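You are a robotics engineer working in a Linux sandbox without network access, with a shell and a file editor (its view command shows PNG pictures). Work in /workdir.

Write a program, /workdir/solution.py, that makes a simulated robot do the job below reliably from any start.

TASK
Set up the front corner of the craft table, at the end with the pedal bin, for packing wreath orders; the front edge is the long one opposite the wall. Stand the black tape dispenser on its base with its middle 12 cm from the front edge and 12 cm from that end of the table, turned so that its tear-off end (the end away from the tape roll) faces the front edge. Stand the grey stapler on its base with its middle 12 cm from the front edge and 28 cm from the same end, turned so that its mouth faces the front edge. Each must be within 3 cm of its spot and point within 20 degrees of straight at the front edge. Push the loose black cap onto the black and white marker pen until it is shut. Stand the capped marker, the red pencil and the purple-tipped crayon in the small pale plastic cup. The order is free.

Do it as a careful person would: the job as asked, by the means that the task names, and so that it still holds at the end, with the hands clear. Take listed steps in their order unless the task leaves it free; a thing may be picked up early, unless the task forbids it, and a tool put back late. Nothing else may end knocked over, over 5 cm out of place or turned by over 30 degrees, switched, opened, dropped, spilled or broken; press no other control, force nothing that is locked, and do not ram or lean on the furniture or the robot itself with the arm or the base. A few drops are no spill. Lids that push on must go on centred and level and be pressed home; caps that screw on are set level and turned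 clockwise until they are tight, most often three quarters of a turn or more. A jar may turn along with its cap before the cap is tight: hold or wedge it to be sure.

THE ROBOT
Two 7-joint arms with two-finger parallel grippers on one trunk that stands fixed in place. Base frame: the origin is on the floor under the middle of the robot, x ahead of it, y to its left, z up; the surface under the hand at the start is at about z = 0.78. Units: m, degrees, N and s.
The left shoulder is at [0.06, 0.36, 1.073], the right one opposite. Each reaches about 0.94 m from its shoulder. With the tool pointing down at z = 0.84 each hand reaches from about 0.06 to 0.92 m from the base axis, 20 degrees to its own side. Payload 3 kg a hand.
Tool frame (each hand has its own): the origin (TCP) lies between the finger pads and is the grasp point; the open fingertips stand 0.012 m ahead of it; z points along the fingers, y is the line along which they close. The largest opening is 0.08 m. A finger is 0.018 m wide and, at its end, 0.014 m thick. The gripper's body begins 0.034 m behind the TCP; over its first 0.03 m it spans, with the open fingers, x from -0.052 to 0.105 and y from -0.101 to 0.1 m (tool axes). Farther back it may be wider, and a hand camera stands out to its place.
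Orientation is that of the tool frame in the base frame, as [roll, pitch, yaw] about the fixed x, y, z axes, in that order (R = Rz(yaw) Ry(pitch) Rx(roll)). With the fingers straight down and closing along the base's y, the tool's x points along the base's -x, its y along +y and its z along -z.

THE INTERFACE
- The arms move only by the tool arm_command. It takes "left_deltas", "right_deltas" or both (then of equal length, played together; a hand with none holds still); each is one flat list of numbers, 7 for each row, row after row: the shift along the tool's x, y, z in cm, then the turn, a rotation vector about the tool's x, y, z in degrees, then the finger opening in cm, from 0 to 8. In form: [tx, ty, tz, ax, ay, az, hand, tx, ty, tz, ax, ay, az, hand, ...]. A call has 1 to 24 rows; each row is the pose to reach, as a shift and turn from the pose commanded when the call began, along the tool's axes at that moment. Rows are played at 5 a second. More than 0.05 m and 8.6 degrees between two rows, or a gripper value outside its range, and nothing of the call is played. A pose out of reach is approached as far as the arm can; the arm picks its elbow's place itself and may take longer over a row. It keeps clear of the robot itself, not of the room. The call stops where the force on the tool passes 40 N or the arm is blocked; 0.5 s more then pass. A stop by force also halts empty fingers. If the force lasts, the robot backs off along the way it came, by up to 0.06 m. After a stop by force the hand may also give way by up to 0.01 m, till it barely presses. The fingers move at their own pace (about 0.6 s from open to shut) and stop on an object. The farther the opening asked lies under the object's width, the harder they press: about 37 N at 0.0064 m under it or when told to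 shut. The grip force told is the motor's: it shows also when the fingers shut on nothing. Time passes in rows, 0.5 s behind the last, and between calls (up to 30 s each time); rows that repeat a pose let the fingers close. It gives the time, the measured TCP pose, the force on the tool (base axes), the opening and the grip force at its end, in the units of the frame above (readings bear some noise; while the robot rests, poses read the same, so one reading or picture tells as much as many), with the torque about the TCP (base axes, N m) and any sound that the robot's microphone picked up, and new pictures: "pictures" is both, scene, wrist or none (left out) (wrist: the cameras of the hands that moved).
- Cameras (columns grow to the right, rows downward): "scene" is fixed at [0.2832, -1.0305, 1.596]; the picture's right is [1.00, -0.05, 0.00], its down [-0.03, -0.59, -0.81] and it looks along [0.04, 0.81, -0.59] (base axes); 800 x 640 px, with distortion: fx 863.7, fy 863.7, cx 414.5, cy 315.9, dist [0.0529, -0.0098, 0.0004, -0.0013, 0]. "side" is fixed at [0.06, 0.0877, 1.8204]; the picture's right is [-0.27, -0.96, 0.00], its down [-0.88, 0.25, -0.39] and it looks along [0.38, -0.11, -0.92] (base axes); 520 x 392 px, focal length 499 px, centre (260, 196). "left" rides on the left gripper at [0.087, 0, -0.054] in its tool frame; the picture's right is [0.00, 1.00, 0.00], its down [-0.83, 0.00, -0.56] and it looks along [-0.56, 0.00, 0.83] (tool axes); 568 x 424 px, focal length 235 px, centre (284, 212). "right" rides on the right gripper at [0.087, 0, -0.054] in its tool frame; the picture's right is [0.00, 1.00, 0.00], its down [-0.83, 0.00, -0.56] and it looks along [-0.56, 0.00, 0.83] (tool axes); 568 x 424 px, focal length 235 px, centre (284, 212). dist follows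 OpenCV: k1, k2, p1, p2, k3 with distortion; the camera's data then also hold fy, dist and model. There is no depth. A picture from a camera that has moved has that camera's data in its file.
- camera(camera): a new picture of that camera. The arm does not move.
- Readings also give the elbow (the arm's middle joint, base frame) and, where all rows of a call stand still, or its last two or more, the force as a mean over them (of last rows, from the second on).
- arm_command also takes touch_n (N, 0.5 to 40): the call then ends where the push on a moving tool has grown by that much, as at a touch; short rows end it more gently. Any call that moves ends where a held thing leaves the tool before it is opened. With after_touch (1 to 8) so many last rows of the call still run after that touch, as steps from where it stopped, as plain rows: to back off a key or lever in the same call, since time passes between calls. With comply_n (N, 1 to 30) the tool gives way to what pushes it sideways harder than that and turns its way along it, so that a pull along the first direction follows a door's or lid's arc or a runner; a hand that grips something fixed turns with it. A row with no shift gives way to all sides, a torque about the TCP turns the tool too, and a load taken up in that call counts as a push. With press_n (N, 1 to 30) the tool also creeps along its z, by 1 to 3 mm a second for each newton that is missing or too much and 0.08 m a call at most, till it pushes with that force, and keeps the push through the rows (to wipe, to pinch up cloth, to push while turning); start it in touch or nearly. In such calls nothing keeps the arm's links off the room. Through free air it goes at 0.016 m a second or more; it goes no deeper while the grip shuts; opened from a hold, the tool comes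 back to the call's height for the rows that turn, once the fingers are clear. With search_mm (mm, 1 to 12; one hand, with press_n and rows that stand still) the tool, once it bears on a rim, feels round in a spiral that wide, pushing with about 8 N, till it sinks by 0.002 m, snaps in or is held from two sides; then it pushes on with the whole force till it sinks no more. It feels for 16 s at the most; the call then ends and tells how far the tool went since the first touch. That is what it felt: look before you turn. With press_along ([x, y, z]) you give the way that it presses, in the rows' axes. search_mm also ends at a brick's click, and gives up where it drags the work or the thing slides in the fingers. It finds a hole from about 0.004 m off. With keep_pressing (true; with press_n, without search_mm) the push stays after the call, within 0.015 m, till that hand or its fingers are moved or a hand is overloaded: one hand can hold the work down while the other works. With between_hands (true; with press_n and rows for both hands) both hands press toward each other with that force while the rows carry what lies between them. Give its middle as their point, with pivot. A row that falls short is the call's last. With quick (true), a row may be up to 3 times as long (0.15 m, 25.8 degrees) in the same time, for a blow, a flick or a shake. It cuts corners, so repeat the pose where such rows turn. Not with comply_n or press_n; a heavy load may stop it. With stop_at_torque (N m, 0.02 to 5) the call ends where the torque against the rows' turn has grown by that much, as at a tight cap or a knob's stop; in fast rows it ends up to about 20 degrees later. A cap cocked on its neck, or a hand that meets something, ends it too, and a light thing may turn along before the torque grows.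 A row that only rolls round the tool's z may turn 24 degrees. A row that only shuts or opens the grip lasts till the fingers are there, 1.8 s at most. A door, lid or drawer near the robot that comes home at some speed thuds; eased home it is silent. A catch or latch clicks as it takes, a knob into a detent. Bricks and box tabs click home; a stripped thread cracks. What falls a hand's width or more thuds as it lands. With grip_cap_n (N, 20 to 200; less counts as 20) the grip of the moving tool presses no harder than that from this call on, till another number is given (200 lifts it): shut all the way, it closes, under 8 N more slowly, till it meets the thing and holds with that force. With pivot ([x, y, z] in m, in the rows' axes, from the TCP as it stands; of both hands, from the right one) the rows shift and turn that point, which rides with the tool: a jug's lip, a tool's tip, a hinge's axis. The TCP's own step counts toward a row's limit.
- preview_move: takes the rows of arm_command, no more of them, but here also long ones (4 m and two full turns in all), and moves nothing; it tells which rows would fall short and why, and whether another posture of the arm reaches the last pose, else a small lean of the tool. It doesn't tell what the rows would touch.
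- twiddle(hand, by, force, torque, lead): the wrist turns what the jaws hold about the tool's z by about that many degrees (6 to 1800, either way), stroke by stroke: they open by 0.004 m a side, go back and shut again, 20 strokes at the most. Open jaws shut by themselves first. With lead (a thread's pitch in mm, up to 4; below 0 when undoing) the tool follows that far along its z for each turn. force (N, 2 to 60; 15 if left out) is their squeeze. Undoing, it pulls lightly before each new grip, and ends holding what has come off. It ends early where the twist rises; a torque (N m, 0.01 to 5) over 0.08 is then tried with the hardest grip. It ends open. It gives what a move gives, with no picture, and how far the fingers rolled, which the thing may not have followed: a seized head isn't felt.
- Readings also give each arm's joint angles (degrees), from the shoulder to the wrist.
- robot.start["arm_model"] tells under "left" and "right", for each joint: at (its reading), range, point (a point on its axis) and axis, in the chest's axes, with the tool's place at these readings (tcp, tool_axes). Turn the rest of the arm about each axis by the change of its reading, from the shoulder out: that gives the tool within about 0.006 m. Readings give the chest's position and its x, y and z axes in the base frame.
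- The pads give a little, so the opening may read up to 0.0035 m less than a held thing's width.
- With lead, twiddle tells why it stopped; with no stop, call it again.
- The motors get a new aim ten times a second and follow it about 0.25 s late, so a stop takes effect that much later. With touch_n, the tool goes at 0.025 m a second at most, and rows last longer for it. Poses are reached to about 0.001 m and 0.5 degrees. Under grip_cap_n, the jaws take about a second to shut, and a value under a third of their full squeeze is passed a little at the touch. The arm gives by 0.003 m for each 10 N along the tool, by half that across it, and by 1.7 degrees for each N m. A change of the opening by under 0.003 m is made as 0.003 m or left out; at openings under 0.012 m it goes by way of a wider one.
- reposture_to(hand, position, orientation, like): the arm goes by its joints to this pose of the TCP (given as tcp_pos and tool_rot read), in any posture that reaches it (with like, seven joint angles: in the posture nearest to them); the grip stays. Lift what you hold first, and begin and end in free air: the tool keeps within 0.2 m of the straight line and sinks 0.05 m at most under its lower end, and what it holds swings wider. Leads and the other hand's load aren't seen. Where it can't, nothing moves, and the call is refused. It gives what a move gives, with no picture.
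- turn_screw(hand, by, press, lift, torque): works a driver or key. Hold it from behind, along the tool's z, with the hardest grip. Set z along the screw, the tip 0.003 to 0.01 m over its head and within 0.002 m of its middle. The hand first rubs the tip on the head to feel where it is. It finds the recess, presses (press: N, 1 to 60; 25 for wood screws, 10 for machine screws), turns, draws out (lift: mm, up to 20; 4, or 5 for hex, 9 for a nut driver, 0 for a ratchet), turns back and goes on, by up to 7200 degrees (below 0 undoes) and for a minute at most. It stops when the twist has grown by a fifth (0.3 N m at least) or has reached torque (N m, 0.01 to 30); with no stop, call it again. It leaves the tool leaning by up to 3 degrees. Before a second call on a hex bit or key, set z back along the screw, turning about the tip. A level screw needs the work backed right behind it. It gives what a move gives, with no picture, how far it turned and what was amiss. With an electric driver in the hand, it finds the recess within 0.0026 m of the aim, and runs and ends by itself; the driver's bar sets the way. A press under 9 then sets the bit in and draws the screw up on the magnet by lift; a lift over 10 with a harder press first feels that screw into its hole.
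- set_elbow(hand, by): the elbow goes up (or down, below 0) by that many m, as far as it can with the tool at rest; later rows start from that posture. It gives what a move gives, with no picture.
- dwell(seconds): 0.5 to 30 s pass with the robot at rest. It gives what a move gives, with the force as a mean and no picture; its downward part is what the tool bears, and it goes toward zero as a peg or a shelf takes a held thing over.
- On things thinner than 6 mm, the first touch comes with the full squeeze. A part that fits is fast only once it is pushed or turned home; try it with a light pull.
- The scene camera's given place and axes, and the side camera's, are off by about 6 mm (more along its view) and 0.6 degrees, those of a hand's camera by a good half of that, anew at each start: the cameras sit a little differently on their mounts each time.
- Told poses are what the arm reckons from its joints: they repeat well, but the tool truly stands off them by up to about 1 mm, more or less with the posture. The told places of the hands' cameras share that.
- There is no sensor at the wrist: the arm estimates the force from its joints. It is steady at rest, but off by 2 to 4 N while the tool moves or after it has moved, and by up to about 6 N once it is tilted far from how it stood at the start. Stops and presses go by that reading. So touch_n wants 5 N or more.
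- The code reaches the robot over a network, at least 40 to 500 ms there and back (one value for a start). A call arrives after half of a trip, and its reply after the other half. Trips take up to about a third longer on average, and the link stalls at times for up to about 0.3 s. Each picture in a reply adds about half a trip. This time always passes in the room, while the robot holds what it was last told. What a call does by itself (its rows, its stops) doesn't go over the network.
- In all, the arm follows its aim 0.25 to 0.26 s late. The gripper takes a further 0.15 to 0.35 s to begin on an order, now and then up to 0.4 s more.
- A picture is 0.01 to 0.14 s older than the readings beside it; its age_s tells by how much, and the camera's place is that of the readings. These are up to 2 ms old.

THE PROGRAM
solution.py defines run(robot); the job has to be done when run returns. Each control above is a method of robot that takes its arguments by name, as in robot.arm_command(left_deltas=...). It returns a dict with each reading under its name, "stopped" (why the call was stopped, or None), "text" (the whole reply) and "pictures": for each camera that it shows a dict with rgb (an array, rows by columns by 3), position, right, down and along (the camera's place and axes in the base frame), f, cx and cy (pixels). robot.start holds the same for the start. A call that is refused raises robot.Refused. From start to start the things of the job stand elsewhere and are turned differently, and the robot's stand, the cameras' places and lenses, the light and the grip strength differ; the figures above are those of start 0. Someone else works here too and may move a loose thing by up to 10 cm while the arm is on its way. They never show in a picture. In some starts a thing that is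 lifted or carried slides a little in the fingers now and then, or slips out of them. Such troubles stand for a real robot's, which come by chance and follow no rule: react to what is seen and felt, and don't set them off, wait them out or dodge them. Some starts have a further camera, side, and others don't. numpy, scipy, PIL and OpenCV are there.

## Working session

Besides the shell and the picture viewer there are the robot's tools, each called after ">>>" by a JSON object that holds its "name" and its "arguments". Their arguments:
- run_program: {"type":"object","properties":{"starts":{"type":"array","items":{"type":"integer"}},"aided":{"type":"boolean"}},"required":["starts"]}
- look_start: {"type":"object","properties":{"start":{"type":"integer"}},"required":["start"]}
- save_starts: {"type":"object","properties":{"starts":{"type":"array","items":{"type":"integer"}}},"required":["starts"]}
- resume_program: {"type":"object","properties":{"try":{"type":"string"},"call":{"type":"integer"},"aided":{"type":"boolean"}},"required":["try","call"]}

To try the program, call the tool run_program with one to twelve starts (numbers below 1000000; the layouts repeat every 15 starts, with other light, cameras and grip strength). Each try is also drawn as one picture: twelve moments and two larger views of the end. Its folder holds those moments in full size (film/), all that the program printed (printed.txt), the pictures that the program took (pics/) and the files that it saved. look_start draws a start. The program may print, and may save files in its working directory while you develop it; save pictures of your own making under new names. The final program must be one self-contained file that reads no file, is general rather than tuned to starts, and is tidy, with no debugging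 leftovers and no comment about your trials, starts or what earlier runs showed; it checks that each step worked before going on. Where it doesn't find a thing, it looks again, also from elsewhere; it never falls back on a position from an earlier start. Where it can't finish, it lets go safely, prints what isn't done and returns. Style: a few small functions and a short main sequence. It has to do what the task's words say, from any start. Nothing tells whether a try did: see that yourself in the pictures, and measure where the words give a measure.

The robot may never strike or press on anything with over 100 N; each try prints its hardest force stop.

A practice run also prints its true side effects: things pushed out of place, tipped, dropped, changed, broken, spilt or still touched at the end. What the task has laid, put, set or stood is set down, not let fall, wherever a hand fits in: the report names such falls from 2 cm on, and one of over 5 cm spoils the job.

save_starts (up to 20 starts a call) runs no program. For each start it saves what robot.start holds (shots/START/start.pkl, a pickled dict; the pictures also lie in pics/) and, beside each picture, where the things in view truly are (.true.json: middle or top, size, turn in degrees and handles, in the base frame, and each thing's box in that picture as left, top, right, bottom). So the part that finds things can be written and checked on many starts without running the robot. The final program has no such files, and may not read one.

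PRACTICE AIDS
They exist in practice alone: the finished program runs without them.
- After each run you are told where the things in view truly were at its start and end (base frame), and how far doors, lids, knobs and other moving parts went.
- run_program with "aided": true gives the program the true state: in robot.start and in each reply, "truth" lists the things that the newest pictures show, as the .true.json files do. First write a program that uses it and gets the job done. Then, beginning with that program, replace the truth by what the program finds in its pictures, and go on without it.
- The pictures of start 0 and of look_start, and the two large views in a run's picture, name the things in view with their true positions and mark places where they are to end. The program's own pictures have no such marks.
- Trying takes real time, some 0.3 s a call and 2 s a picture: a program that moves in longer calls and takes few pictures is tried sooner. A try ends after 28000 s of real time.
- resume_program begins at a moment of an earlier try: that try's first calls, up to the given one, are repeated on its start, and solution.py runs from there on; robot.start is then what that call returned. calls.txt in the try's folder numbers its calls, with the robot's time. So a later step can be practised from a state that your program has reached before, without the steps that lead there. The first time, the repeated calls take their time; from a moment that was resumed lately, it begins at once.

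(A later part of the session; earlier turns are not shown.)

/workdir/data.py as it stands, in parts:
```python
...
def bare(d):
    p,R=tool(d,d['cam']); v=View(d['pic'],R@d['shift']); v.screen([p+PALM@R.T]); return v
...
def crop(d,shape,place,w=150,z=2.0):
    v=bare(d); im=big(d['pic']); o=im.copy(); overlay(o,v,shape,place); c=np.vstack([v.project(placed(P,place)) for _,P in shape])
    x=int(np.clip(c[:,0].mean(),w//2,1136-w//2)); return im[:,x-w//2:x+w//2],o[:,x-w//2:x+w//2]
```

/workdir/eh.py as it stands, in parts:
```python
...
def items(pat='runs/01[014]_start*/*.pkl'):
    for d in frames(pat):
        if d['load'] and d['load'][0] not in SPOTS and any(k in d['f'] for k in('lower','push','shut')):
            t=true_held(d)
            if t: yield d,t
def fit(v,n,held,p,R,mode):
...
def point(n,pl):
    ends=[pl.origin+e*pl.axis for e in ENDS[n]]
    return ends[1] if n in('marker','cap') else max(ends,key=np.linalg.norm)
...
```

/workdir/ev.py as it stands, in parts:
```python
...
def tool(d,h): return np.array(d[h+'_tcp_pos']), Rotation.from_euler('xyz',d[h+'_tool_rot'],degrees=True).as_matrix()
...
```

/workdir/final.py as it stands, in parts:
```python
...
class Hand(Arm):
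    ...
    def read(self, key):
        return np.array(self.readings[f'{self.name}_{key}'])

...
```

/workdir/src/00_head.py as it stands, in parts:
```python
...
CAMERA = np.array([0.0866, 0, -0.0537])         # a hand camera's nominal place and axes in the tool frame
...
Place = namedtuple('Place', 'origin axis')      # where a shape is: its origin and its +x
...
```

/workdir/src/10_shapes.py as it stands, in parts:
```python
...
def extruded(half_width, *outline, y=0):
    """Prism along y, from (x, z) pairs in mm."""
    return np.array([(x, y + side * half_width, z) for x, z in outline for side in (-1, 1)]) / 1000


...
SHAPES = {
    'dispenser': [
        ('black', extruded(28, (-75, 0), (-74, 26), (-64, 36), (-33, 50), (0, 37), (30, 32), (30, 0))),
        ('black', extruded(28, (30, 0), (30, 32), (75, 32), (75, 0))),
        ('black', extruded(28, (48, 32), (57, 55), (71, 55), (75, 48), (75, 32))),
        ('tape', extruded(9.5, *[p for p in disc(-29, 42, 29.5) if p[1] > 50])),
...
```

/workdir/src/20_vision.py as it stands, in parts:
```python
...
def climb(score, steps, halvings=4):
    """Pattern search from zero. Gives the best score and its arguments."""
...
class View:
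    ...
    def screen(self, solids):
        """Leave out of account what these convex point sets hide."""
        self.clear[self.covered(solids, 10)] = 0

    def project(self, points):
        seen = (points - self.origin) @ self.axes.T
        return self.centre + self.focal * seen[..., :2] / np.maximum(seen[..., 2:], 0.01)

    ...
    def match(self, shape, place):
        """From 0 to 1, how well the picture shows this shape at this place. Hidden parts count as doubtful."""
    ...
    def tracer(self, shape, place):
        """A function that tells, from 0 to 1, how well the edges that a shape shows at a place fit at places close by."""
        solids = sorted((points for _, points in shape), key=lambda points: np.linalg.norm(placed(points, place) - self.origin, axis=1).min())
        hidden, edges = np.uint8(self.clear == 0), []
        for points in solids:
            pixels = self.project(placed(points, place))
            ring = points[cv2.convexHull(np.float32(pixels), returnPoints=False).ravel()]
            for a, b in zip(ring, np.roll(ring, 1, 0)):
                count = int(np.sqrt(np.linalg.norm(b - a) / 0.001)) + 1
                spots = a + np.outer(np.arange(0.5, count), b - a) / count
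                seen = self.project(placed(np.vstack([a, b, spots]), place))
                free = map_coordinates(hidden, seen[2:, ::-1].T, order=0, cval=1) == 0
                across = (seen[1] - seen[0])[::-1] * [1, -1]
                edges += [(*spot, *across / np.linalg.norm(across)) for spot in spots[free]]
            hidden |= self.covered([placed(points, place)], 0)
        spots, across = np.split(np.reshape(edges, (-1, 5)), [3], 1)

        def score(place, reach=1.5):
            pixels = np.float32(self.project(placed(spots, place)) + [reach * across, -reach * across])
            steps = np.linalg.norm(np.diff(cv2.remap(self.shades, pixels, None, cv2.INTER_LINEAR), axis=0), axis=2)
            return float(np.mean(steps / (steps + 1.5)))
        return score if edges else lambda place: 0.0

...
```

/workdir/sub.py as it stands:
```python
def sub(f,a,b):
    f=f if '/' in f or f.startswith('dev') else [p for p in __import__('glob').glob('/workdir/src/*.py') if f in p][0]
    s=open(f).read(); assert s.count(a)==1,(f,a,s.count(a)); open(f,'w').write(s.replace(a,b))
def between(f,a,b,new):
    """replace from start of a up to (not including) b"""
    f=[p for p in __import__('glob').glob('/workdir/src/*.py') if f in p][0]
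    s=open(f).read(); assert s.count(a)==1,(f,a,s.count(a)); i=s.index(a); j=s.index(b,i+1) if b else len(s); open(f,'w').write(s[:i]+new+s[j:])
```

```bash
cd /workdir && export OMP_NUM_THREADS=1
cat > eh2.py <<'E'
from eh import *
def fit2(v,n,held,p,R,w,pw):
    def slid(by):
        c,s=np.cos(by[2]),np.sin(by[2]); T=np.array([[c,0,s],[0,1,0],[-s,0,c]])
        return Place(p+R@(T@held.origin+[by[0],by[3],by[1]]),R@(T@held.axis))
    spread=np.array([.005,.002,.12,.001])
    pen=lambda by: np.sum((by/spread)**2)
    trace=v.tracer(SHAPES[n],slid(np.zeros(4)))
    at=np.zeros(4)
    for reach,step,wt in ((4,2,w[0]),(1.5,4,w[1])):
        at=at+climb(lambda by:(1-wt)*v.match(SHAPES[n],slid(at+by))+wt*trace(slid(at+by),reach)-pw*pen(at+by),spread/step,2)[1]
    return slid(at)
cfg=[((0,0),.01),((.5,.5),.005),((.3,.8),.005),((.5,.8),.003),((.5,1),.003),((0,.8),.005)]
rng=np.random.default_rng(0); E=collections.defaultdict(list)
for d,t in items():
    n=d['load'][0]
    if n not in sys.argv[1].split(','): continue
    p,R=tool(d,d['cam']); v=bare(d); side=np.cross([0,1,0],t.axis)
    for rep in range(2):
        T=Rotation.from_rotvec([0,rng.normal(0,.07),0]); held=Place(T.apply(t.origin*[1,0,1])+rng.normal(0,1,3)*[.003,0,.0015],T.apply(t.axis))
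        row=[(point(n,held)-point(n,t))@side]
        f=fit(v,n,held,p,R,1); f=Place((f.origin-p)@R,f.axis@R); row.append((point(n,f)-point(n,t))@side)
        for c in cfg:
            f=fit2(v,n,held,p,R,*c); f=Place((f.origin-p)@R,f.axis@R); row.append((point(n,f)-point(n,t))@side)
        E[n].append(row)
for n,e in E.items():
    print(n)
    for lab,c in zip(['init','two',*cfg],np.array(e).T*1e3): print(f'  {str(lab):20} mean {c.mean():.1f} rms {np.sqrt((c**2).mean()):.1f} max {abs(c).max():.1f}',' '.join(f'{x:.0f}' for x in c[:24]))
E
(timeout 570 python3 eh2.py marker,crayon,pencil > m1.txt 2>&1 & timeout 570 python3 eh2.py "cap,capped marker" > m2.txt 2>&1; wait); cat m1.txt m2.txt
```

```text
crayon
  init                 mean -0.6 rms 5.8 max 12.6 1 -1 2 -4 -1 -5 -9 -5 9 -7 -2 3 6 -12 5 -2 -2 3 -2 13
  two                  mean 0.4 rms 4.0 max 9.5 7 -4 0 1 -0 1 -5 -6 -4 -3 4 5 9 -0 3 3 -1 2 -1 -3
  ((0, 0), 0.01)       mean -0.1 rms 2.8 max 7.0 -1 -3 1 -4 0 0 1 1 -2 -2 3 3 -0 -1 7 2 -4 2 -2 -3
  ((0.5, 0.5), 0.005)  mean 1.6 rms 5.6 max 18.4 7 -3 1 -1 -0 1 2 2 5 -3 -5 5 9 -0 2 -6 -2 2 -2 18
  ((0.3, 0.8), 0.005)  mean 0.9 rms 3.0 max 7.5 8 -3 0 -1 -0 1 2 2 5 -3 4 4 -0 -0 3 3 -1 2 -2 -3
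  ((0.5, 0.8), 0.003)  mean 1.7 rms 5.5 max 18.2 7 -3 1 -1 -0 1 2 2 5 -3 -4 5 9 -0 2 -5 -1 2 -3 18
  ((0.5, 1), 0.003)    mean 1.7 rms 5.5 max 18.2 7 -3 1 -1 -0 1 2 2 5 -3 -4 5 9 -0 2 -5 -1 2 -2 18
  ((0, 0.8), 0.005)    mean 0.6 rms 3.2 max 9.8 -2 -3 1 -0 -0 1 2 1 -4 -3 4 5 -1 2 10 2 2 1 -2 -3
pencil
  init                 mean -1.5 rms 10.1 max 29.9 -7 -23 -4 0 7 -4 -1 -4 -10 5 5 7 -4 -2 -1 2 8 -17 -4 4 -4 1 -12 -21
  two                  mean -0.2 rms 10.7 max 38.5 -5 -4 0 2 1 5 -2 1 -2 -2 2 4 -1 4 0 6 15 -1 -0 -1 -2 -3 -24 -23
  ((0, 0), 0.01)       mean -3.5 rms 16.6 max 51.3 26 -24 -8 -10 -4 -10 3 -2 -17 -8 5 4 2 2 1 8 5 -5 -1 -0 -35 1 -23 -51
  ((0.5, 0.5), 0.005)  mean -2.3 rms 11.0 max 39.4 -4 -7 1 1 -0 -0 -0 1 -2 4 3 4 -1 3 0 0 2 -1 -0 -1 -3 -4 -23 -23
  ((0.3, 0.8), 0.005)  mean -2.7 rms 13.9 max 55.0 -4 -10 1 1 1 -1 -2 1 -2 5 2 4 3 4 0 1 2 -0 0 -1 -3 2 -23 -24
  ((0.5, 0.8), 0.003)  mean -2.8 rms 13.1 max 55.0 -4 -5 1 1 1 -1 -0 1 -2 4 2 4 -1 4 0 -0 2 -0 -0 -1 -2 -4 -23 -24
  ((0.5, 1), 0.003)    mean -2.8 rms 13.0 max 54.7 -4 -5 1 1 1 -1 -0 1 -2 5 2 4 -1 4 0 -0 2 -0 -0 -1 -2 -4 -23 -24
  ((0, 0.8), 0.005)    mean -4.2 rms 22.6 max 69.6 25 -25 -9 1 0 -0 10 5 -1 5 2 4 2 8 1 11 2 4 -0 -0 -39 -3 -23 -67
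marker
  init                 mean 0.9 rms 5.1 max 11.7 11 -0 7 -6 1 5 6 -1 -3 0 5 1 2 -4 -2 5 3 11 -7 -1 -4 4 -2 -0
  two                  mean 0.2 rms 1.4 max 7.1 -0 -1 0 -1 -0 0 0 0 -1 1 1 -0 -0 -1 2 2 2 2 -1 -1 1 0 1 -1
  ((0, 0), 0.01)       mean 2.0 rms 2.9 max 11.2 3 1 2 -1 2 0 3 1 1 1 1 0 2 2 3 5 2 5 2 1 0 3 2 3
  ((0.5, 0.5), 0.005)  mean 0.5 rms 2.0 max 7.9 -0 -0 0 -1 0 -1 2 0 0 1 -0 -0 1 1 2 3 1 2 -1 -2 -1 0 1 2
  ((0.3, 0.8), 0.005)  mean 0.6 rms 1.9 max 7.2 -0 -1 0 -1 0 3 2 0 0 1 0 1 1 -1 3 3 1 2 -1 -2 -1 0 1 2
  ((0.5, 0.8), 0.003)  mean 0.5 rms 2.0 max 7.2 -0 -1 0 -1 0 5 2 0 -0 1 -0 -0 1 1 3 3 1 2 -1 -2 -1 0 1 1
  ((0.5, 1), 0.003)    mean 0.7 rms 2.3 max 7.4 -0 -0 0 -1 0 5 2 0 -0 1 -0 7 1 1 3 3 1 2 -1 -2 -1 0 1 1
  ((0, 0.8), 0.005)    mean 0.5 rms 1.6 max 7.2 -0 -1 0 -1 0 0 2 0 1 1 0 -0 1 -1 1 3 1 2 -0 1 1 3 1 2
cap
  init                 mean 0.8 rms 3.3 max 8.8 -0 -0 -2 4 1 -2 1 -0 9 2 3 -4 0 -5 1 1 -1 -2 3 -3 -0 5 0 6
  two                  mean -0.7 rms 1.4 max 5.1 -1 -1 -2 -1 -2 -1 -1 -2 -1 -1 -0 -1 -2 -2 -1 -1 -0 -1 -0 0 -1 -0 1 -1
  ((0, 0), 0.01)       mean 1.2 rms 2.6 max 6.4 2 1 -1 -1 0 -2 -1 -2 6 2 4 1 -2 -2 4 -1 2 -2 0 0 3 3 5 6
  ((0.5, 0.5), 0.005)  mean -0.2 rms 2.9 max 15.5 -1 -1 -2 -1 -0 -1 -1 -2 -1 -1 -0 -0 -2 -2 -0 -4 -1 -1 -0 0 2 -1 1 -5
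  ((0.3, 0.8), 0.005)  mean -0.6 rms 1.2 max 3.8 -1 -1 -2 -1 -1 -2 -1 -2 -1 -1 -1 -0 -2 -2 -1 -1 -1 -1 -0 -0 1 0 1 -4
  ((0.5, 0.8), 0.003)  mean -0.2 rms 3.1 max 17.5 -1 -1 -2 -1 -1 -1 -1 -2 -1 -1 -1 -0 -2 -2 -1 -4 -1 -1 -0 -0 2 -1 1 -5
  ((0.5, 1), 0.003)    mean -0.2 rms 3.2 max 17.8 -0 -1 -2 -1 -1 -1 -1 -2 -1 -1 -1 -1 -2 -2 -0 -4 -1 -1 -0 -0 1 0 1 -5
  ((0, 0.8), 0.005)    mean -0.3 rms 1.8 max 6.1 -1 -1 -2 -1 -1 -1 -1 -2 -1 -1 0 -1 -2 -2 -0 -1 -1 -1 -0 -0 6 4 0 -2
capped marker
  init                 mean 3.1 rms 10.2 max 21.4 10 21 -8 3 -4 18 -9 3 4 -5 8 -6
  two                  mean -1.7 rms 4.6 max 10.1 1 2 2 3 -7 1 -9 -10 1 0 -1 -2
  ((0, 0), 0.01)       mean -3.0 rms 5.7 max 10.6 1 4 -0 2 -8 -1 -9 -9 1 -11 -1 -4
  ((0.5, 0.5), 0.005)  mean -1.2 rms 4.0 max 9.1 1 1 2 3 -7 3 -9 -5 0 1 -1 -3
  ((0.3, 0.8), 0.005)  mean -2.3 rms 4.6 max 9.1 1 1 2 2 -7 -6 -9 -8 0 1 -1 -2
  ((0.5, 0.8), 0.003)  mean -2.0 rms 4.2 max 9.1 1 1 2 2 -7 -6 -9 -5 0 1 -1 -2
  ((0.5, 1), 0.003)    mean -2.0 rms 4.2 max 9.1 1 1 2 2 -7 -6 -9 -5 0 1 -1 -2
  ((0, 0.8), 0.005)    mean -3.4 rms 5.6 max 10.5 1 1 -0 2 -11 -6 -9 -9 1 -8 -1 -2
```

```bash
cd /workdir && export OMP_NUM_THREADS=1 && cat > t4.py <<'E'
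from eh import *
ims=[]
for d,t in items():
    n=d['load'][0]
    if n!='pencil': continue
    p,R=tool(d,d['cam']); held=Place(*d['load'][1]); T=d['T']['pencil']
    a,b=crop(d,SHAPES[n],Place(p+R@held.origin,R@held.axis),w=90); ims+=[a]
    print(d['f'],held.origin*1e3,held.axis,'true',t.origin*1e3,t.axis, T['tilt'], np.degrees(np.arccos(abs((R@held.axis)[2]))).round())
cv2.imwrite('v/a.png',np.hstack(ims))
E
python3 t4.py
```

```text
010_start0/032_lower_into_cup [-51.894   0.      8.8  ] [-1.  0.  0.] true [-48.5    -0.016   8.919] [-1.  0.  0.] 90 0.0
010_start0/051_lower_into_cup [-49.325  -0.     20.135] [-0.984 -0.     0.181] true [-45.169   0.178  18.486] [-0.982  0.     0.187] 82 8.0
010_start0/078_lower_into_cup [-48.981  -0.     18.989] [-0.985  0.     0.175] true [-45.306  -0.294  18.079] [-0.981  0.     0.195] 75 15.0
010_start0/089_lower_into_cup [-49.337   0.     19.888] [-0.985  0.     0.17 ] true [-45.488   0.433  19.36 ] [-0.986  0.     0.169] 90 0.0
010_start0/108_lower_into_cup [-48.837   0.     19.964] [-0.984 -0.     0.177] true [-45.875  -0.197  18.287] [-0.974  0.     0.225] 76 15.0
011_start0/027_lower_into_cup [-51.634   0.      8.919] [-1.    -0.    -0.003] true [-48.4    -0.26    8.128] [-1.  0.  0.] 90 0.0
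011_start1/036_lower_into_cup [-26.153  -0.      6.619] [-0.985  0.    -0.175] true [-25.815  -0.044   6.701] [-0.992  0.    -0.126] 76 15.0
011_start1/047_lower_into_cup [-25.132   0.      9.342] [-1.    -0.     0.002] true [-23.2     0.307   9.139] [-1.  0.  0.] 90 0.0
011_start1/058_lower_into_cup [-24.696   0.      9.698] [-1. -0. -0.] true [-22.583  -0.039   9.889] [-1.  0.  0.] 91 0.0
014_start4/031_lower_into_cup [-22.451   0.     14.533] [-0.985  0.     0.17 ] true [-21.133  -0.021  15.019] [-0.981  0.     0.195] 57 35.0
014_start5/046_lower_into_cup [-22.258   0.     14.615] [ 0.984  0.    -0.179] true [-26.299   0.597  15.918] [ 0.974  0.    -0.225] 73 18.0
014_start6/059_lower_into_cup [-49.001  -0.     19.607] [ 0.985 -0.    -0.174] true [-52.053   0.387  19.078] [ 0.978  0.    -0.208] 68 24.0
014_start7/051_lower_into_cup [-49.843   0.     20.072] [ 0.985 -0.    -0.172] true [-48.776   0.486  22.105] [ 0.97   0.    -0.242] 70 24.0
014_start8/053_lower_into_cup [-49.752   0.     18.927] [ 0.985 -0.    -0.174] true [-51.718   0.752  20.806] [ 0.979  0.    -0.204] 73 18.0
```

View /workdir/v/a.png

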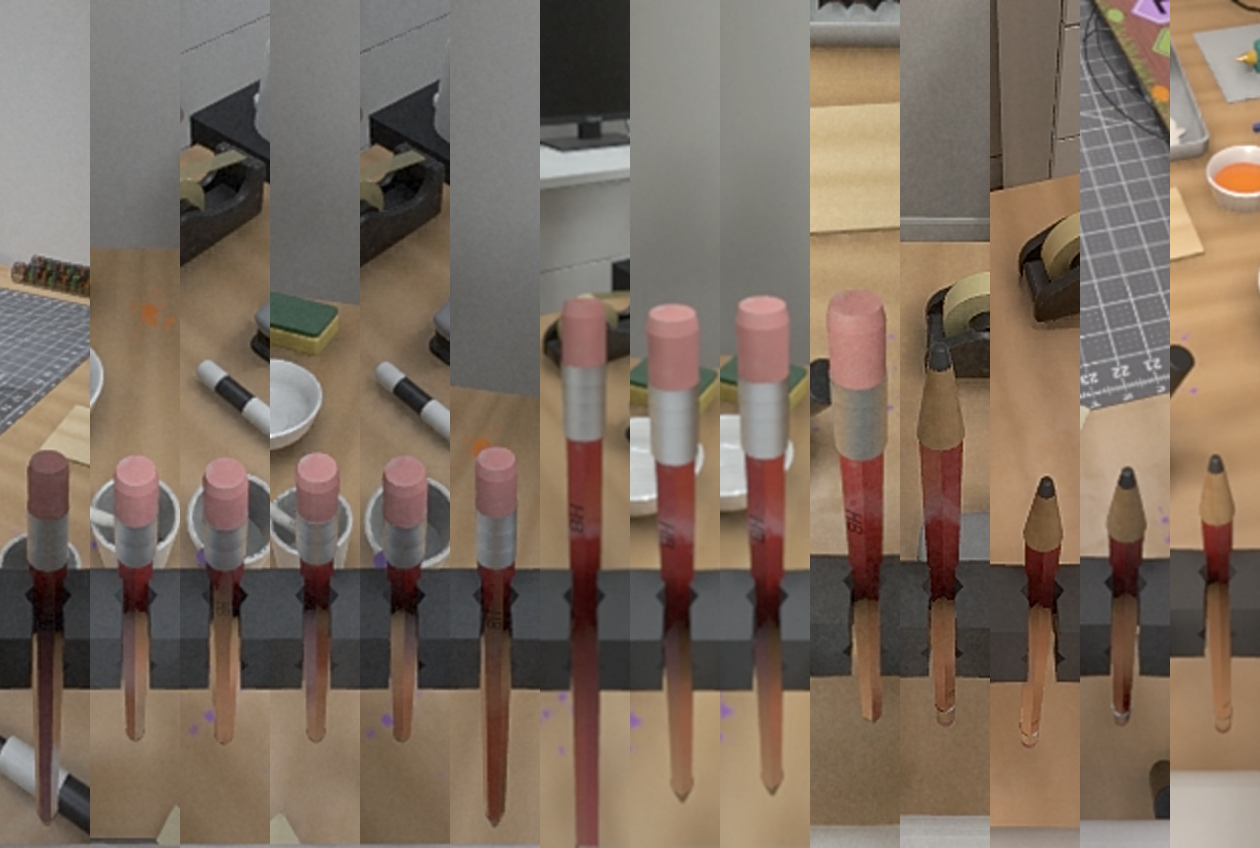

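```bash
cd /workdir && export OMP_NUM_THREADS=1 && cat > eh3.py <<'E'
from eh import *
def part_of(name,cut,sign):
    return [(colour, np.c_[sign*np.maximum(sign*points[:,0],sign*cut),points[:,1:]]) for colour,points in SHAPES[name] if (sign*(points[:,0]-cut)).max()>0.003]
def fit3(v,n,held,p,R,w,pw,cutm,cutt,hide=0):
    def slid(by):
        c,s=np.cos(by[2]),np.sin(by[2]); T=np.array([[c,0,s],[0,1,0],[-s,0,c]])
        return Place(p+R@(T@held.origin+[by[0],by[3],by[1]]),R@(T@held.axis))
    spread=np.array([.005,.002,.12,.001])
    pen=lambda by: np.sum((by/spread)**2)
    sign=np.sign(held.axis@CAMERA); g=-held.origin@held.axis
    clear=v.clear.copy()
    v.screen([p+extruded(30,(-cutm,-20),(-cutm,40),(-200,40),(-200,-20))@R.T]) if cutm else 0
    trace=v.tracer(SHAPES[n],slid(np.zeros(4)))
    at=np.zeros(4)
    for reach,step,wt in ((4,2,w[0]),(1.5,4,w[1])):
        at=at+climb(lambda by:(1-wt)*v.match(SHAPES[n],slid(at+by))+wt*trace(slid(at+by),reach)-pw*pen(at+by),spread/step,2)[1]
    v.clear[:]=clear
    return slid(at)
cfg=[((.3,.8),.005,0,0),((.3,.8),.005,10,0),((.5,.9),.003,10,0),((.3,.8),.003,30,0),((.3,.8),.01,10,0),((1,1),.005,0,0),((1,1),.005,10,0)]
rng=np.random.default_rng(0); E=collections.defaultdict(list)
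for d,t in items():
    n=d['load'][0]
    if n not in sys.argv[1].split(','): continue
    b=Place(*d['load'][1])
    if n=='pencil': t=Place(b.origin+b.axis*((t.origin-b.origin)@b.axis),b.axis)
    p,R=tool(d,d['cam']); v=bare(d); side=np.cross([0,1,0],t.axis)
    for rep in range(3):
        T=Rotation.from_rotvec([0,rng.normal(0,.07),0]); held=Place(T.apply(t.origin*[1,0,1])+rng.normal(0,1,3)*[.002,0,.001],T.apply(t.axis))
        row=[(point(n,held)-point(n,t))@side]
        for c in cfg:
            f=fit3(v,n,held,p,R,*c); f=Place((f.origin-p)@R,f.axis@R); row.append((point(n,f)-point(n,t))@side)
        E[n].append(row)
for n,e in E.items():
    print(n)
    for lab,c in zip(['init',*cfg],np.array(e).T*1e3): print(f'  {str(lab):26} mean {c.mean():.1f} rms {np.sqrt((c**2).mean()):.1f} max {abs(c).max():.1f}',' '.join(f'{x:.0f}' for x in c[:30]))
E
(timeout 570 python3 eh3.py pencil > m1.txt 2>&1 & timeout 570 python3 eh3.py "crayon" > m2.txt 2>&1; wait); cat m1.txt m2.txt
```

```text
Traceback (most recent call last):
  File "/workdir/eh3.py", line 31, in <module>
    f=fit3(v,n,held,p,R,*c); f=Place((f.origin-p)@R,f.axis@R); row.append((point(n,f)-point(n,t))@side)
  File "/workdir/eh3.py", line 16, in fit3
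    at=at+climb(lambda by:(1-wt)*v.match(SHAPES[n],slid(at+by))+wt*trace(slid(at+by),reach)-pw*pen(at+by),spread/step,2)[1]
          ~~~~~^^^^^^^^^^^^^^^^^^^^^^^^^^^^^^^^^^^^^^^^^^^^^^^^^^^^^^^^^^^^^^^^^^^^^^^^^^^^^^^^^^^^^^^^^^^^^^^^^^^^^^^^^
  File "<string>", line 77, in climb
  File "/workdir/eh3.py", line 16, in <lambda>
    at=at+climb(lambda by:(1-wt)*v.match(SHAPES[n],slid(at+by))+wt*trace(slid(at+by),reach)-pw*pen(at+by),spread/step,2)[1]
                                                                   ~~~~~^^^^^^^^^^^^^^^^^^^
TypeError: View.tracer.<locals>.<lambda>() takes 1 positional argument but 2 were given
Traceback (most recent call last):
  File "/workdir/eh3.py", line 31, in <module>
    f=fit3(v,n,held,p,R,*c); f=Place((f.origin-p)@R,f.axis@R); row.append((point(n,f)-point(n,t))@side)
  File "/workdir/eh3.py", line 16, in fit3
    at=at+climb(lambda by:(1-wt)*v.match(SHAPES[n],slid(at+by))+wt*trace(slid(at+by),reach)-pw*pen(at+by),spread/step,2)[1]
          ~~~~~^^^^^^^^^^^^^^^^^^^^^^^^^^^^^^^^^^^^^^^^^^^^^^^^^^^^^^^^^^^^^^^^^^^^^^^^^^^^^^^^^^^^^^^^^^^^^^^^^^^^^^^^^
  File "<string>", line 77, in climb
  File "/workdir/eh3.py", line 16, in <lambda>
    at=at+climb(lambda by:(1-wt)*v.match(SHAPES[n],slid(at+by))+wt*trace(slid(at+by),reach)-pw*pen(at+by),spread/step,2)[1]
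                                                                   ~~~~~^^^^^^^^^^^^^^^^^^^
TypeError: View.tracer.<locals>.<lambda>() takes 1 positional argument but 2 were given
```

```bash
cd /workdir && export OMP_NUM_THREADS=1 && python3 - <<'E'
from sub import *
sub('20_',"return score if edges else lambda place: 0.0","return score if edges else lambda *_: 0.0")
s=open('eh3.py').read()
s=s.replace("""    v.screen([p+extruded(30,(-cutm,-20),(-cutm,40),(-200,40),(-200,-20))@R.T]) if cutm else 0
""","""    if cutm:
        e=held.origin+held.axis*(g-sign*cutm/1000); row=int(v.project(p+R@e)[1]); v.clear[row:]=0
""")
open('eh3.py','w').write(s)
E
(timeout 570 python3 eh3.py pencil > m1.txt 2>&1 & timeout 570 python3 eh3.py "crayon" > m2.txt 2>&1; wait); cat m1.txt m2.txt
```

```text
pencil
  init                       mean -1.4 rms 7.9 max 22.6 1 -4 -7 -23 -4 -0 8 -4 -1 -5 -11 4 16 1 4 -5 4 7 7 -3 1 -8 -4 -2 -0 3 7 -17 -1 12
  ((0.3, 0.8), 0.005, 0, 0)  mean -4.1 rms 15.9 max 72.2 -0 6 -4 -5 1 1 7 1 1 -1 -4 3 15 1 0 0 2 3 4 9 4 1 0 0 1 2 3 -5 2 3
  ((0.3, 0.8), 0.005, 10, 0) mean 0.4 rms 11.1 max 51.4 4 -1 -1 -6 2 1 8 5 8 -5 -6 3 12 0 2 0 6 20 2 13 2 -1 14 -0 1 8 14 -7 2 9
  ((0.5, 0.9), 0.003, 10, 0) mean 1.1 rms 8.9 max 25.1 4 -1 -1 -6 4 6 8 5 8 -10 -6 3 13 3 2 0 6 21 1 16 2 -2 9 -0 3 10 10 -1 -7 1
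  ((0.3, 0.8), 0.003, 30, 0) mean 0.1 rms 12.6 max 59.8 3 -2 -1 -6 2 -4 8 -2 8 -10 -6 3 13 -3 5 0 7 23 4 14 2 -1 9 -1 1 18 14 5 -4 9
  ((0.3, 0.8), 0.01, 10, 0)  mean 0.9 rms 7.7 max 20.4 4 -1 -2 -6 1 1 8 5 8 -8 -4 3 12 3 2 -1 6 20 3 11 1 -2 11 -2 2 7 7 -7 2 7
  ((1, 1), 0.005, 0, 0)      mean -1.8 rms 8.7 max 28.6 -0 6 -4 0 0 -0 7 1 3 -1 -0 3 11 6 0 0 3 4 4 9 3 -0 -3 0 1 1 11 -5 2 5
  ((1, 1), 0.005, 10, 0)     mean 1.4 rms 7.6 max 25.1 4 -1 -1 -6 4 6 8 5 8 -4 -10 3 15 9 5 0 6 19 1 14 2 -1 3 -0 3 1 10 -1 -7 7
crayon
  init                       mean 0.3 rms 4.9 max 13.7 1 -2 -4 -14 -2 0 4 -3 -0 2 5 -3 10 1 2 3 -3 -3 4 -1 -0 5 2 2 -1 2 5 -12 -1 9
  ((0.3, 0.8), 0.005, 0, 0)  mean 0.4 rms 2.8 max 7.5 7 -3 -3 1 0 1 0 0 0 2 2 2 -4 -3 -4 3 3 3 2 -0 -0 2 3 3 -1 2 3 -4 -2 -4
  ((0.3, 0.8), 0.005, 10, 0) mean -1.4 rms 6.8 max 15.0 0 -10 -10 -8 -5 -5 5 -7 -5 4 4 2 3 -2 -2 8 4 3 2 -0 1 8 6 8 -9 -8 -9 -15 -12 9
  ((0.5, 0.9), 0.003, 10, 0) mean -0.9 rms 6.7 max 12.3 2 1 -10 -8 -5 -4 7 -5 -2 4 3 2 12 -1 -1 4 -9 3 2 -1 1 8 5 8 -9 -9 -9 -12 -12 10
  ((0.3, 0.8), 0.003, 30, 0) mean -6.0 rms 12.6 max 24.1 -11 -17 -10 -24 -8 -9 1 -20 -10 6 6 5 -3 -16 -15 23 3 8 -12 -5 -22 9 8 9 -11 -12 -14 -18 -12 -7
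  ((0.3, 0.8), 0.01, 10, 0)  mean -0.1 rms 5.6 max 15.0 0 -1 -9 -8 -5 -3 5 -3 -5 3 4 2 4 -2 -1 4 3 5 1 -0 1 8 5 7 -10 1 4 -15 -5 9
  ((1, 1), 0.005, 0, 0)      mean 1.5 rms 4.5 max 12.7 7 -3 -3 0 2 1 11 1 0 2 2 -7 4 5 5 4 -4 -5 4 0 -1 3 3 2 -1 2 4 -4 -2 13
  ((1, 1), 0.005, 10, 0)     mean 1.9 rms 7.5 max 16.5 5 3 1 -7 -5 8 10 1 -2 4 3 2 16 5 9 3 -9 -9 8 7 5 8 -11 6 -5 -9 12 -8 -6 13
```

```bash
cd /workdir && export OMP_NUM_THREADS=1 && cat > t5.py <<'E'
exec(open('eh3.py').read().split('cfg=')[0])
ims=[]; rng=np.random.default_rng(1)
for d,t in items():
    n=d['load'][0]
    if n!='capped marker': continue
    p,R=tool(d,d['cam']); b=Place(*d['load'][1]); v=bare(d)
    c=(np.array(d['T']['cap']['centre'])-p)@R; ax=c-t.origin; ax/=np.linalg.norm(ax); T=Place(t.origin,ax); side=np.cross([0,1,0],ax)
    foot=lambda pl: pl.origin-.06*pl.axis
    row=[(foot(b)-foot(T))@side]
    for k in range(5):
        Q=Rotation.from_rotvec([0,rng.normal(0,.07)*(k>0),0]); held=Place(Q.apply(T.origin),Q.apply(T.axis))
        f=fit3(v,n,held,p,R,(.3,.8),.005,0,0); row+=[(foot(held)-foot(T))@side,(foot(Place((f.origin-p)@R,f.axis@R))-foot(T))@side]
    print(d['f'],(np.array(row)*1e3).round())
    ims+=crop(d,SHAPES[n],f,w=100)
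cv2.imwrite('v/a.png',np.hstack(ims)[150:])
E
python3 t5.py
```

```text
011_start0/015_lower_into_cup [-0.  0.  2. -7.  2. -3.  1. 12.  2. -8.  1.]
011_start1/024_lower_into_cup [-0.  0.  2.  5.  3. -5.  2. -3. -0. -3. -0.]
014_start4/017_lower_into_cup [19.  0. -0. -5. -1.  6.  0.  1. -0.  4.  0.]
014_start6/023_lower_into_cup [31.  0. -1. -0. -1.  2. -1.  7. -1.  2. -1.]
014_start6/032_lower_into_cup [  1.   0.   1.   2.   2. -10.  -9.  -7.   1.  20.  18.]
014_start8/017_lower_into_cup [15.  0. -2.  2. -2.  4. -1. -2. -2. -2. -2.]
```

View /workdir/v/a.png

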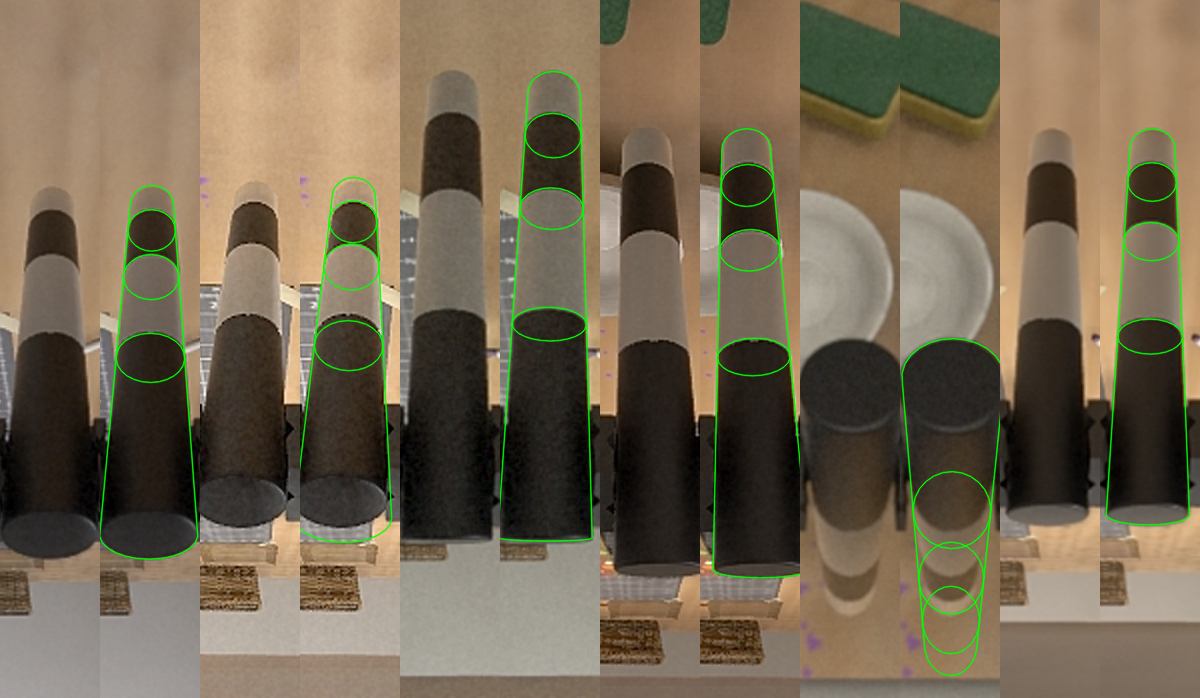

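```bash
cd /workdir && export OMP_NUM_THREADS=1
python3 - <<'E'
from sub import *
between('20_','def climb(','class View','''def climb(score, steps, halvings=4, at=0):
    """Pattern search for the best score. Gives it and its arguments."""
    at = at + np.zeros(len(steps))
    best = score(at)
    for size in 0.5 ** np.arange(halvings + 1):
        for _ in range(10):
            before = best
            for move in size * np.vstack([np.diag(steps), -np.diag(steps)]):
                value = score(at + move)
                if value > best:
                    best, at = value, at + move
            if best == before:
                break
    return best, at


''')
E
cat > eh4.py <<'E'
from eh import *
def fit4(v,n,held,p,R,w,pw,starts):
    spread=np.array([.005,.001,.002,.12])
    def slid(by):
        c,s=np.cos(by[3]),np.sin(by[3]); T=np.array([[c,0,s],[0,1,0],[-s,0,c]])
        return Place(p+R@(T@held.origin+by[:3]),R@(T@held.axis))
    trace=v.tracer(SHAPES[n],slid(np.zeros(4)))
    def score(share,reach): return lambda by:(1-share)*v.match(SHAPES[n],slid(by))+share*trace(slid(by),reach)-pw*np.sum((by/spread)**2)
    out=[]
    for s in starts:
        _,at=climb(score(w[0],4),spread/2,2,spread*s)
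        out.append(climb(score(w[1],1.5),spread/4,2,at))
    return slid(max(out,key=lambda e:e[0])[1])
S3=[[0,0,0,k] for k in(-1,0,1)]; S5=S3+[[1,0,0,0],[-1,0,0,0]]
cfg=[((.3,.8),.005,[0]),((.3,.8),.005,S3),((.3,.8),.005,S5),((.3,.9),.003,S5),((.5,.7),.003,S5)]
rng=np.random.default_rng(0); E=collections.defaultdict(list); F=collections.defaultdict(list)
for d,t in items():
    n=d['load'][0]
    if n!=sys.argv[1] or 'push' not in d['f'] and '014' in d['f']: continue
    p,R=tool(d,d['cam']); v=bare(d); side=np.cross([0,1,0],t.axis)
    for rep in range(2):
        T=Rotation.from_rotvec([0,rng.normal(0,.08),0]); held=Place(T.apply(t.origin*[1,0,1])+rng.normal(0,1,3)*[.003,0,.0015],T.apply(t.axis))
        row=[(point(n,held)-point(n,t))@side]; ang=[np.degrees(held.axis@side)]
        for c in cfg:
            f=fit4(v,n,held,p,R,*c); f=Place((f.origin-p)@R,f.axis@R); row.append((point(n,f)-point(n,t))@side); ang.append(np.degrees(f.axis@side))
        E[n].append(row); F[n].append(ang)
for n,e in E.items():
    print(n)
    for lab,c,a in zip(['init',*[(*c[:2],len(c[2])) for c in cfg]],np.array(e).T*1e3,np.array(F[n]).T): print(f'  {str(lab):22} mean {c.mean():.1f} rms {np.sqrt((c**2).mean()):.1f} ang {a.mean():.1f} {a.std():.1f} |',' '.join(f'{x:.0f}' for x in c))
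E
(timeout 570 python3 eh4.py marker > m1.txt 2>&1 & timeout 570 python3 eh4.py cap > m2.txt 2>&1; wait); cat m1.txt m2.txt
```

```text
marker
  init                   mean -0.5 rms 5.6 ang -0.3 4.0 | 0 -4 -4 -12 -5 -1 7 -2 -1 -6 -8 -2 12 -1 4 -2 -0 2 8 -7 3 -9 -6 -4 3 5 4 -13 1 7 7 -1 -4 1 10 3 2 -6 -4 6
  ((0.3, 0.8), 0.005, 1) mean -0.1 rms 0.9 ang 0.1 0.7 | -1 -1 -2 -1 -1 2 1 1 -0 0 0 -0 1 0 1 1 1 0 1 -1 -0 -1 -0 -1 0 -1 -1 -1 -1 -1 -0 -1 -0 0 -1 -1 2 -0 -0 -0
  ((0.3, 0.8), 0.005, 3) mean -0.1 rms 0.9 ang 0.0 0.5 | -1 -1 -2 -1 -1 -1 1 -1 -0 0 0 -0 1 -0 1 1 1 0 1 -1 1 1 -0 -1 0 -1 -1 -1 -1 -1 -0 -1 -0 0 0 -0 2 -0 -0 -0
  ((0.3, 0.8), 0.005, 5) mean -0.1 rms 0.8 ang 0.0 0.4 | -1 -1 -0 -1 -1 -1 1 -1 -0 0 0 -0 1 -0 1 1 1 0 -1 -1 1 1 -0 0 0 -1 -1 -1 -1 -1 -0 -1 -0 0 0 -0 2 -0 -0 -0
  ((0.3, 0.9), 0.003, 5) mean -0.2 rms 0.8 ang -0.0 0.4 | -1 -1 -0 -1 -1 -1 1 -1 -0 0 0 -0 0 -0 1 0 1 1 -1 -1 1 0 -0 0 0 -1 -1 -1 -1 -1 -0 -1 -0 0 0 -0 2 -0 -0 -0
  ((0.5, 0.7), 0.003, 5) mean -0.2 rms 0.6 ang -0.0 0.5 | -1 -1 -0 -1 -1 -1 1 -1 1 0 0 -0 1 -0 0 0 1 1 -1 -1 -0 1 1 0 0 -1 -1 -1 -1 -1 -0 -1 -0 0 -0 -1 0 -0 -0 -0
cap
  init                   mean 0.2 rms 3.9 ang -0.2 4.1 | -0 -1 -6 -8 -3 4 3 -1 1 -2 1 -1 9 2 3 -5 -1 -5 1 1 -1 -2 3 -4 -1 5 -1 -6 1 6 5 -2 -5 5 7 2
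  ((0.3, 0.8), 0.005, 1) mean -0.3 rms 1.6 ang -1.9 3.7 | -1 -2 -1 0 -1 -1 -0 -0 -1 -1 -1 -1 -1 -1 0 -0 -1 0 1 -5 -1 -0 -0 -0 -0 1 -1 -0 -1 -1 6 2 -0 -0 3 0
  ((0.3, 0.8), 0.005, 3) mean -0.7 rms 1.9 ang -2.1 3.7 | -1 -2 -1 -1 -1 -1 -0 -0 -1 -1 -1 -0 -1 -1 0 -0 -1 0 1 -3 -1 -1 -1 -1 -0 1 -1 -0 -1 -1 4 -8 -1 -1 3 -0
  ((0.3, 0.8), 0.005, 5) mean -0.7 rms 1.9 ang -1.8 3.5 | -1 -2 -1 -1 -1 -1 -0 -0 -1 -1 -1 -0 -1 -1 -0 -0 -1 0 1 -3 -1 -1 -1 -1 -0 -1 -1 -0 -1 -1 4 -8 -1 -1 3 -0
  ((0.3, 0.9), 0.003, 5) mean -0.5 rms 1.3 ang -1.4 3.7 | -1 -2 -1 -1 -1 -1 -0 -0 -1 -1 -1 -0 -1 -1 -0 -0 -1 -0 1 -3 -1 -1 -1 -1 0 0 -1 -0 -1 -1 4 -1 -0 -1 3 -1
  ((0.5, 0.7), 0.003, 5) mean -0.5 rms 1.1 ang -1.1 2.9 | -2 -2 -1 -1 -1 -1 -0 -0 -1 -1 -1 -1 -1 -1 -0 -0 -1 0 0 1 -0 -1 -1 -1 0 -1 -1 -0 -1 -1 4 -1 -1 -0 -0 -1
```

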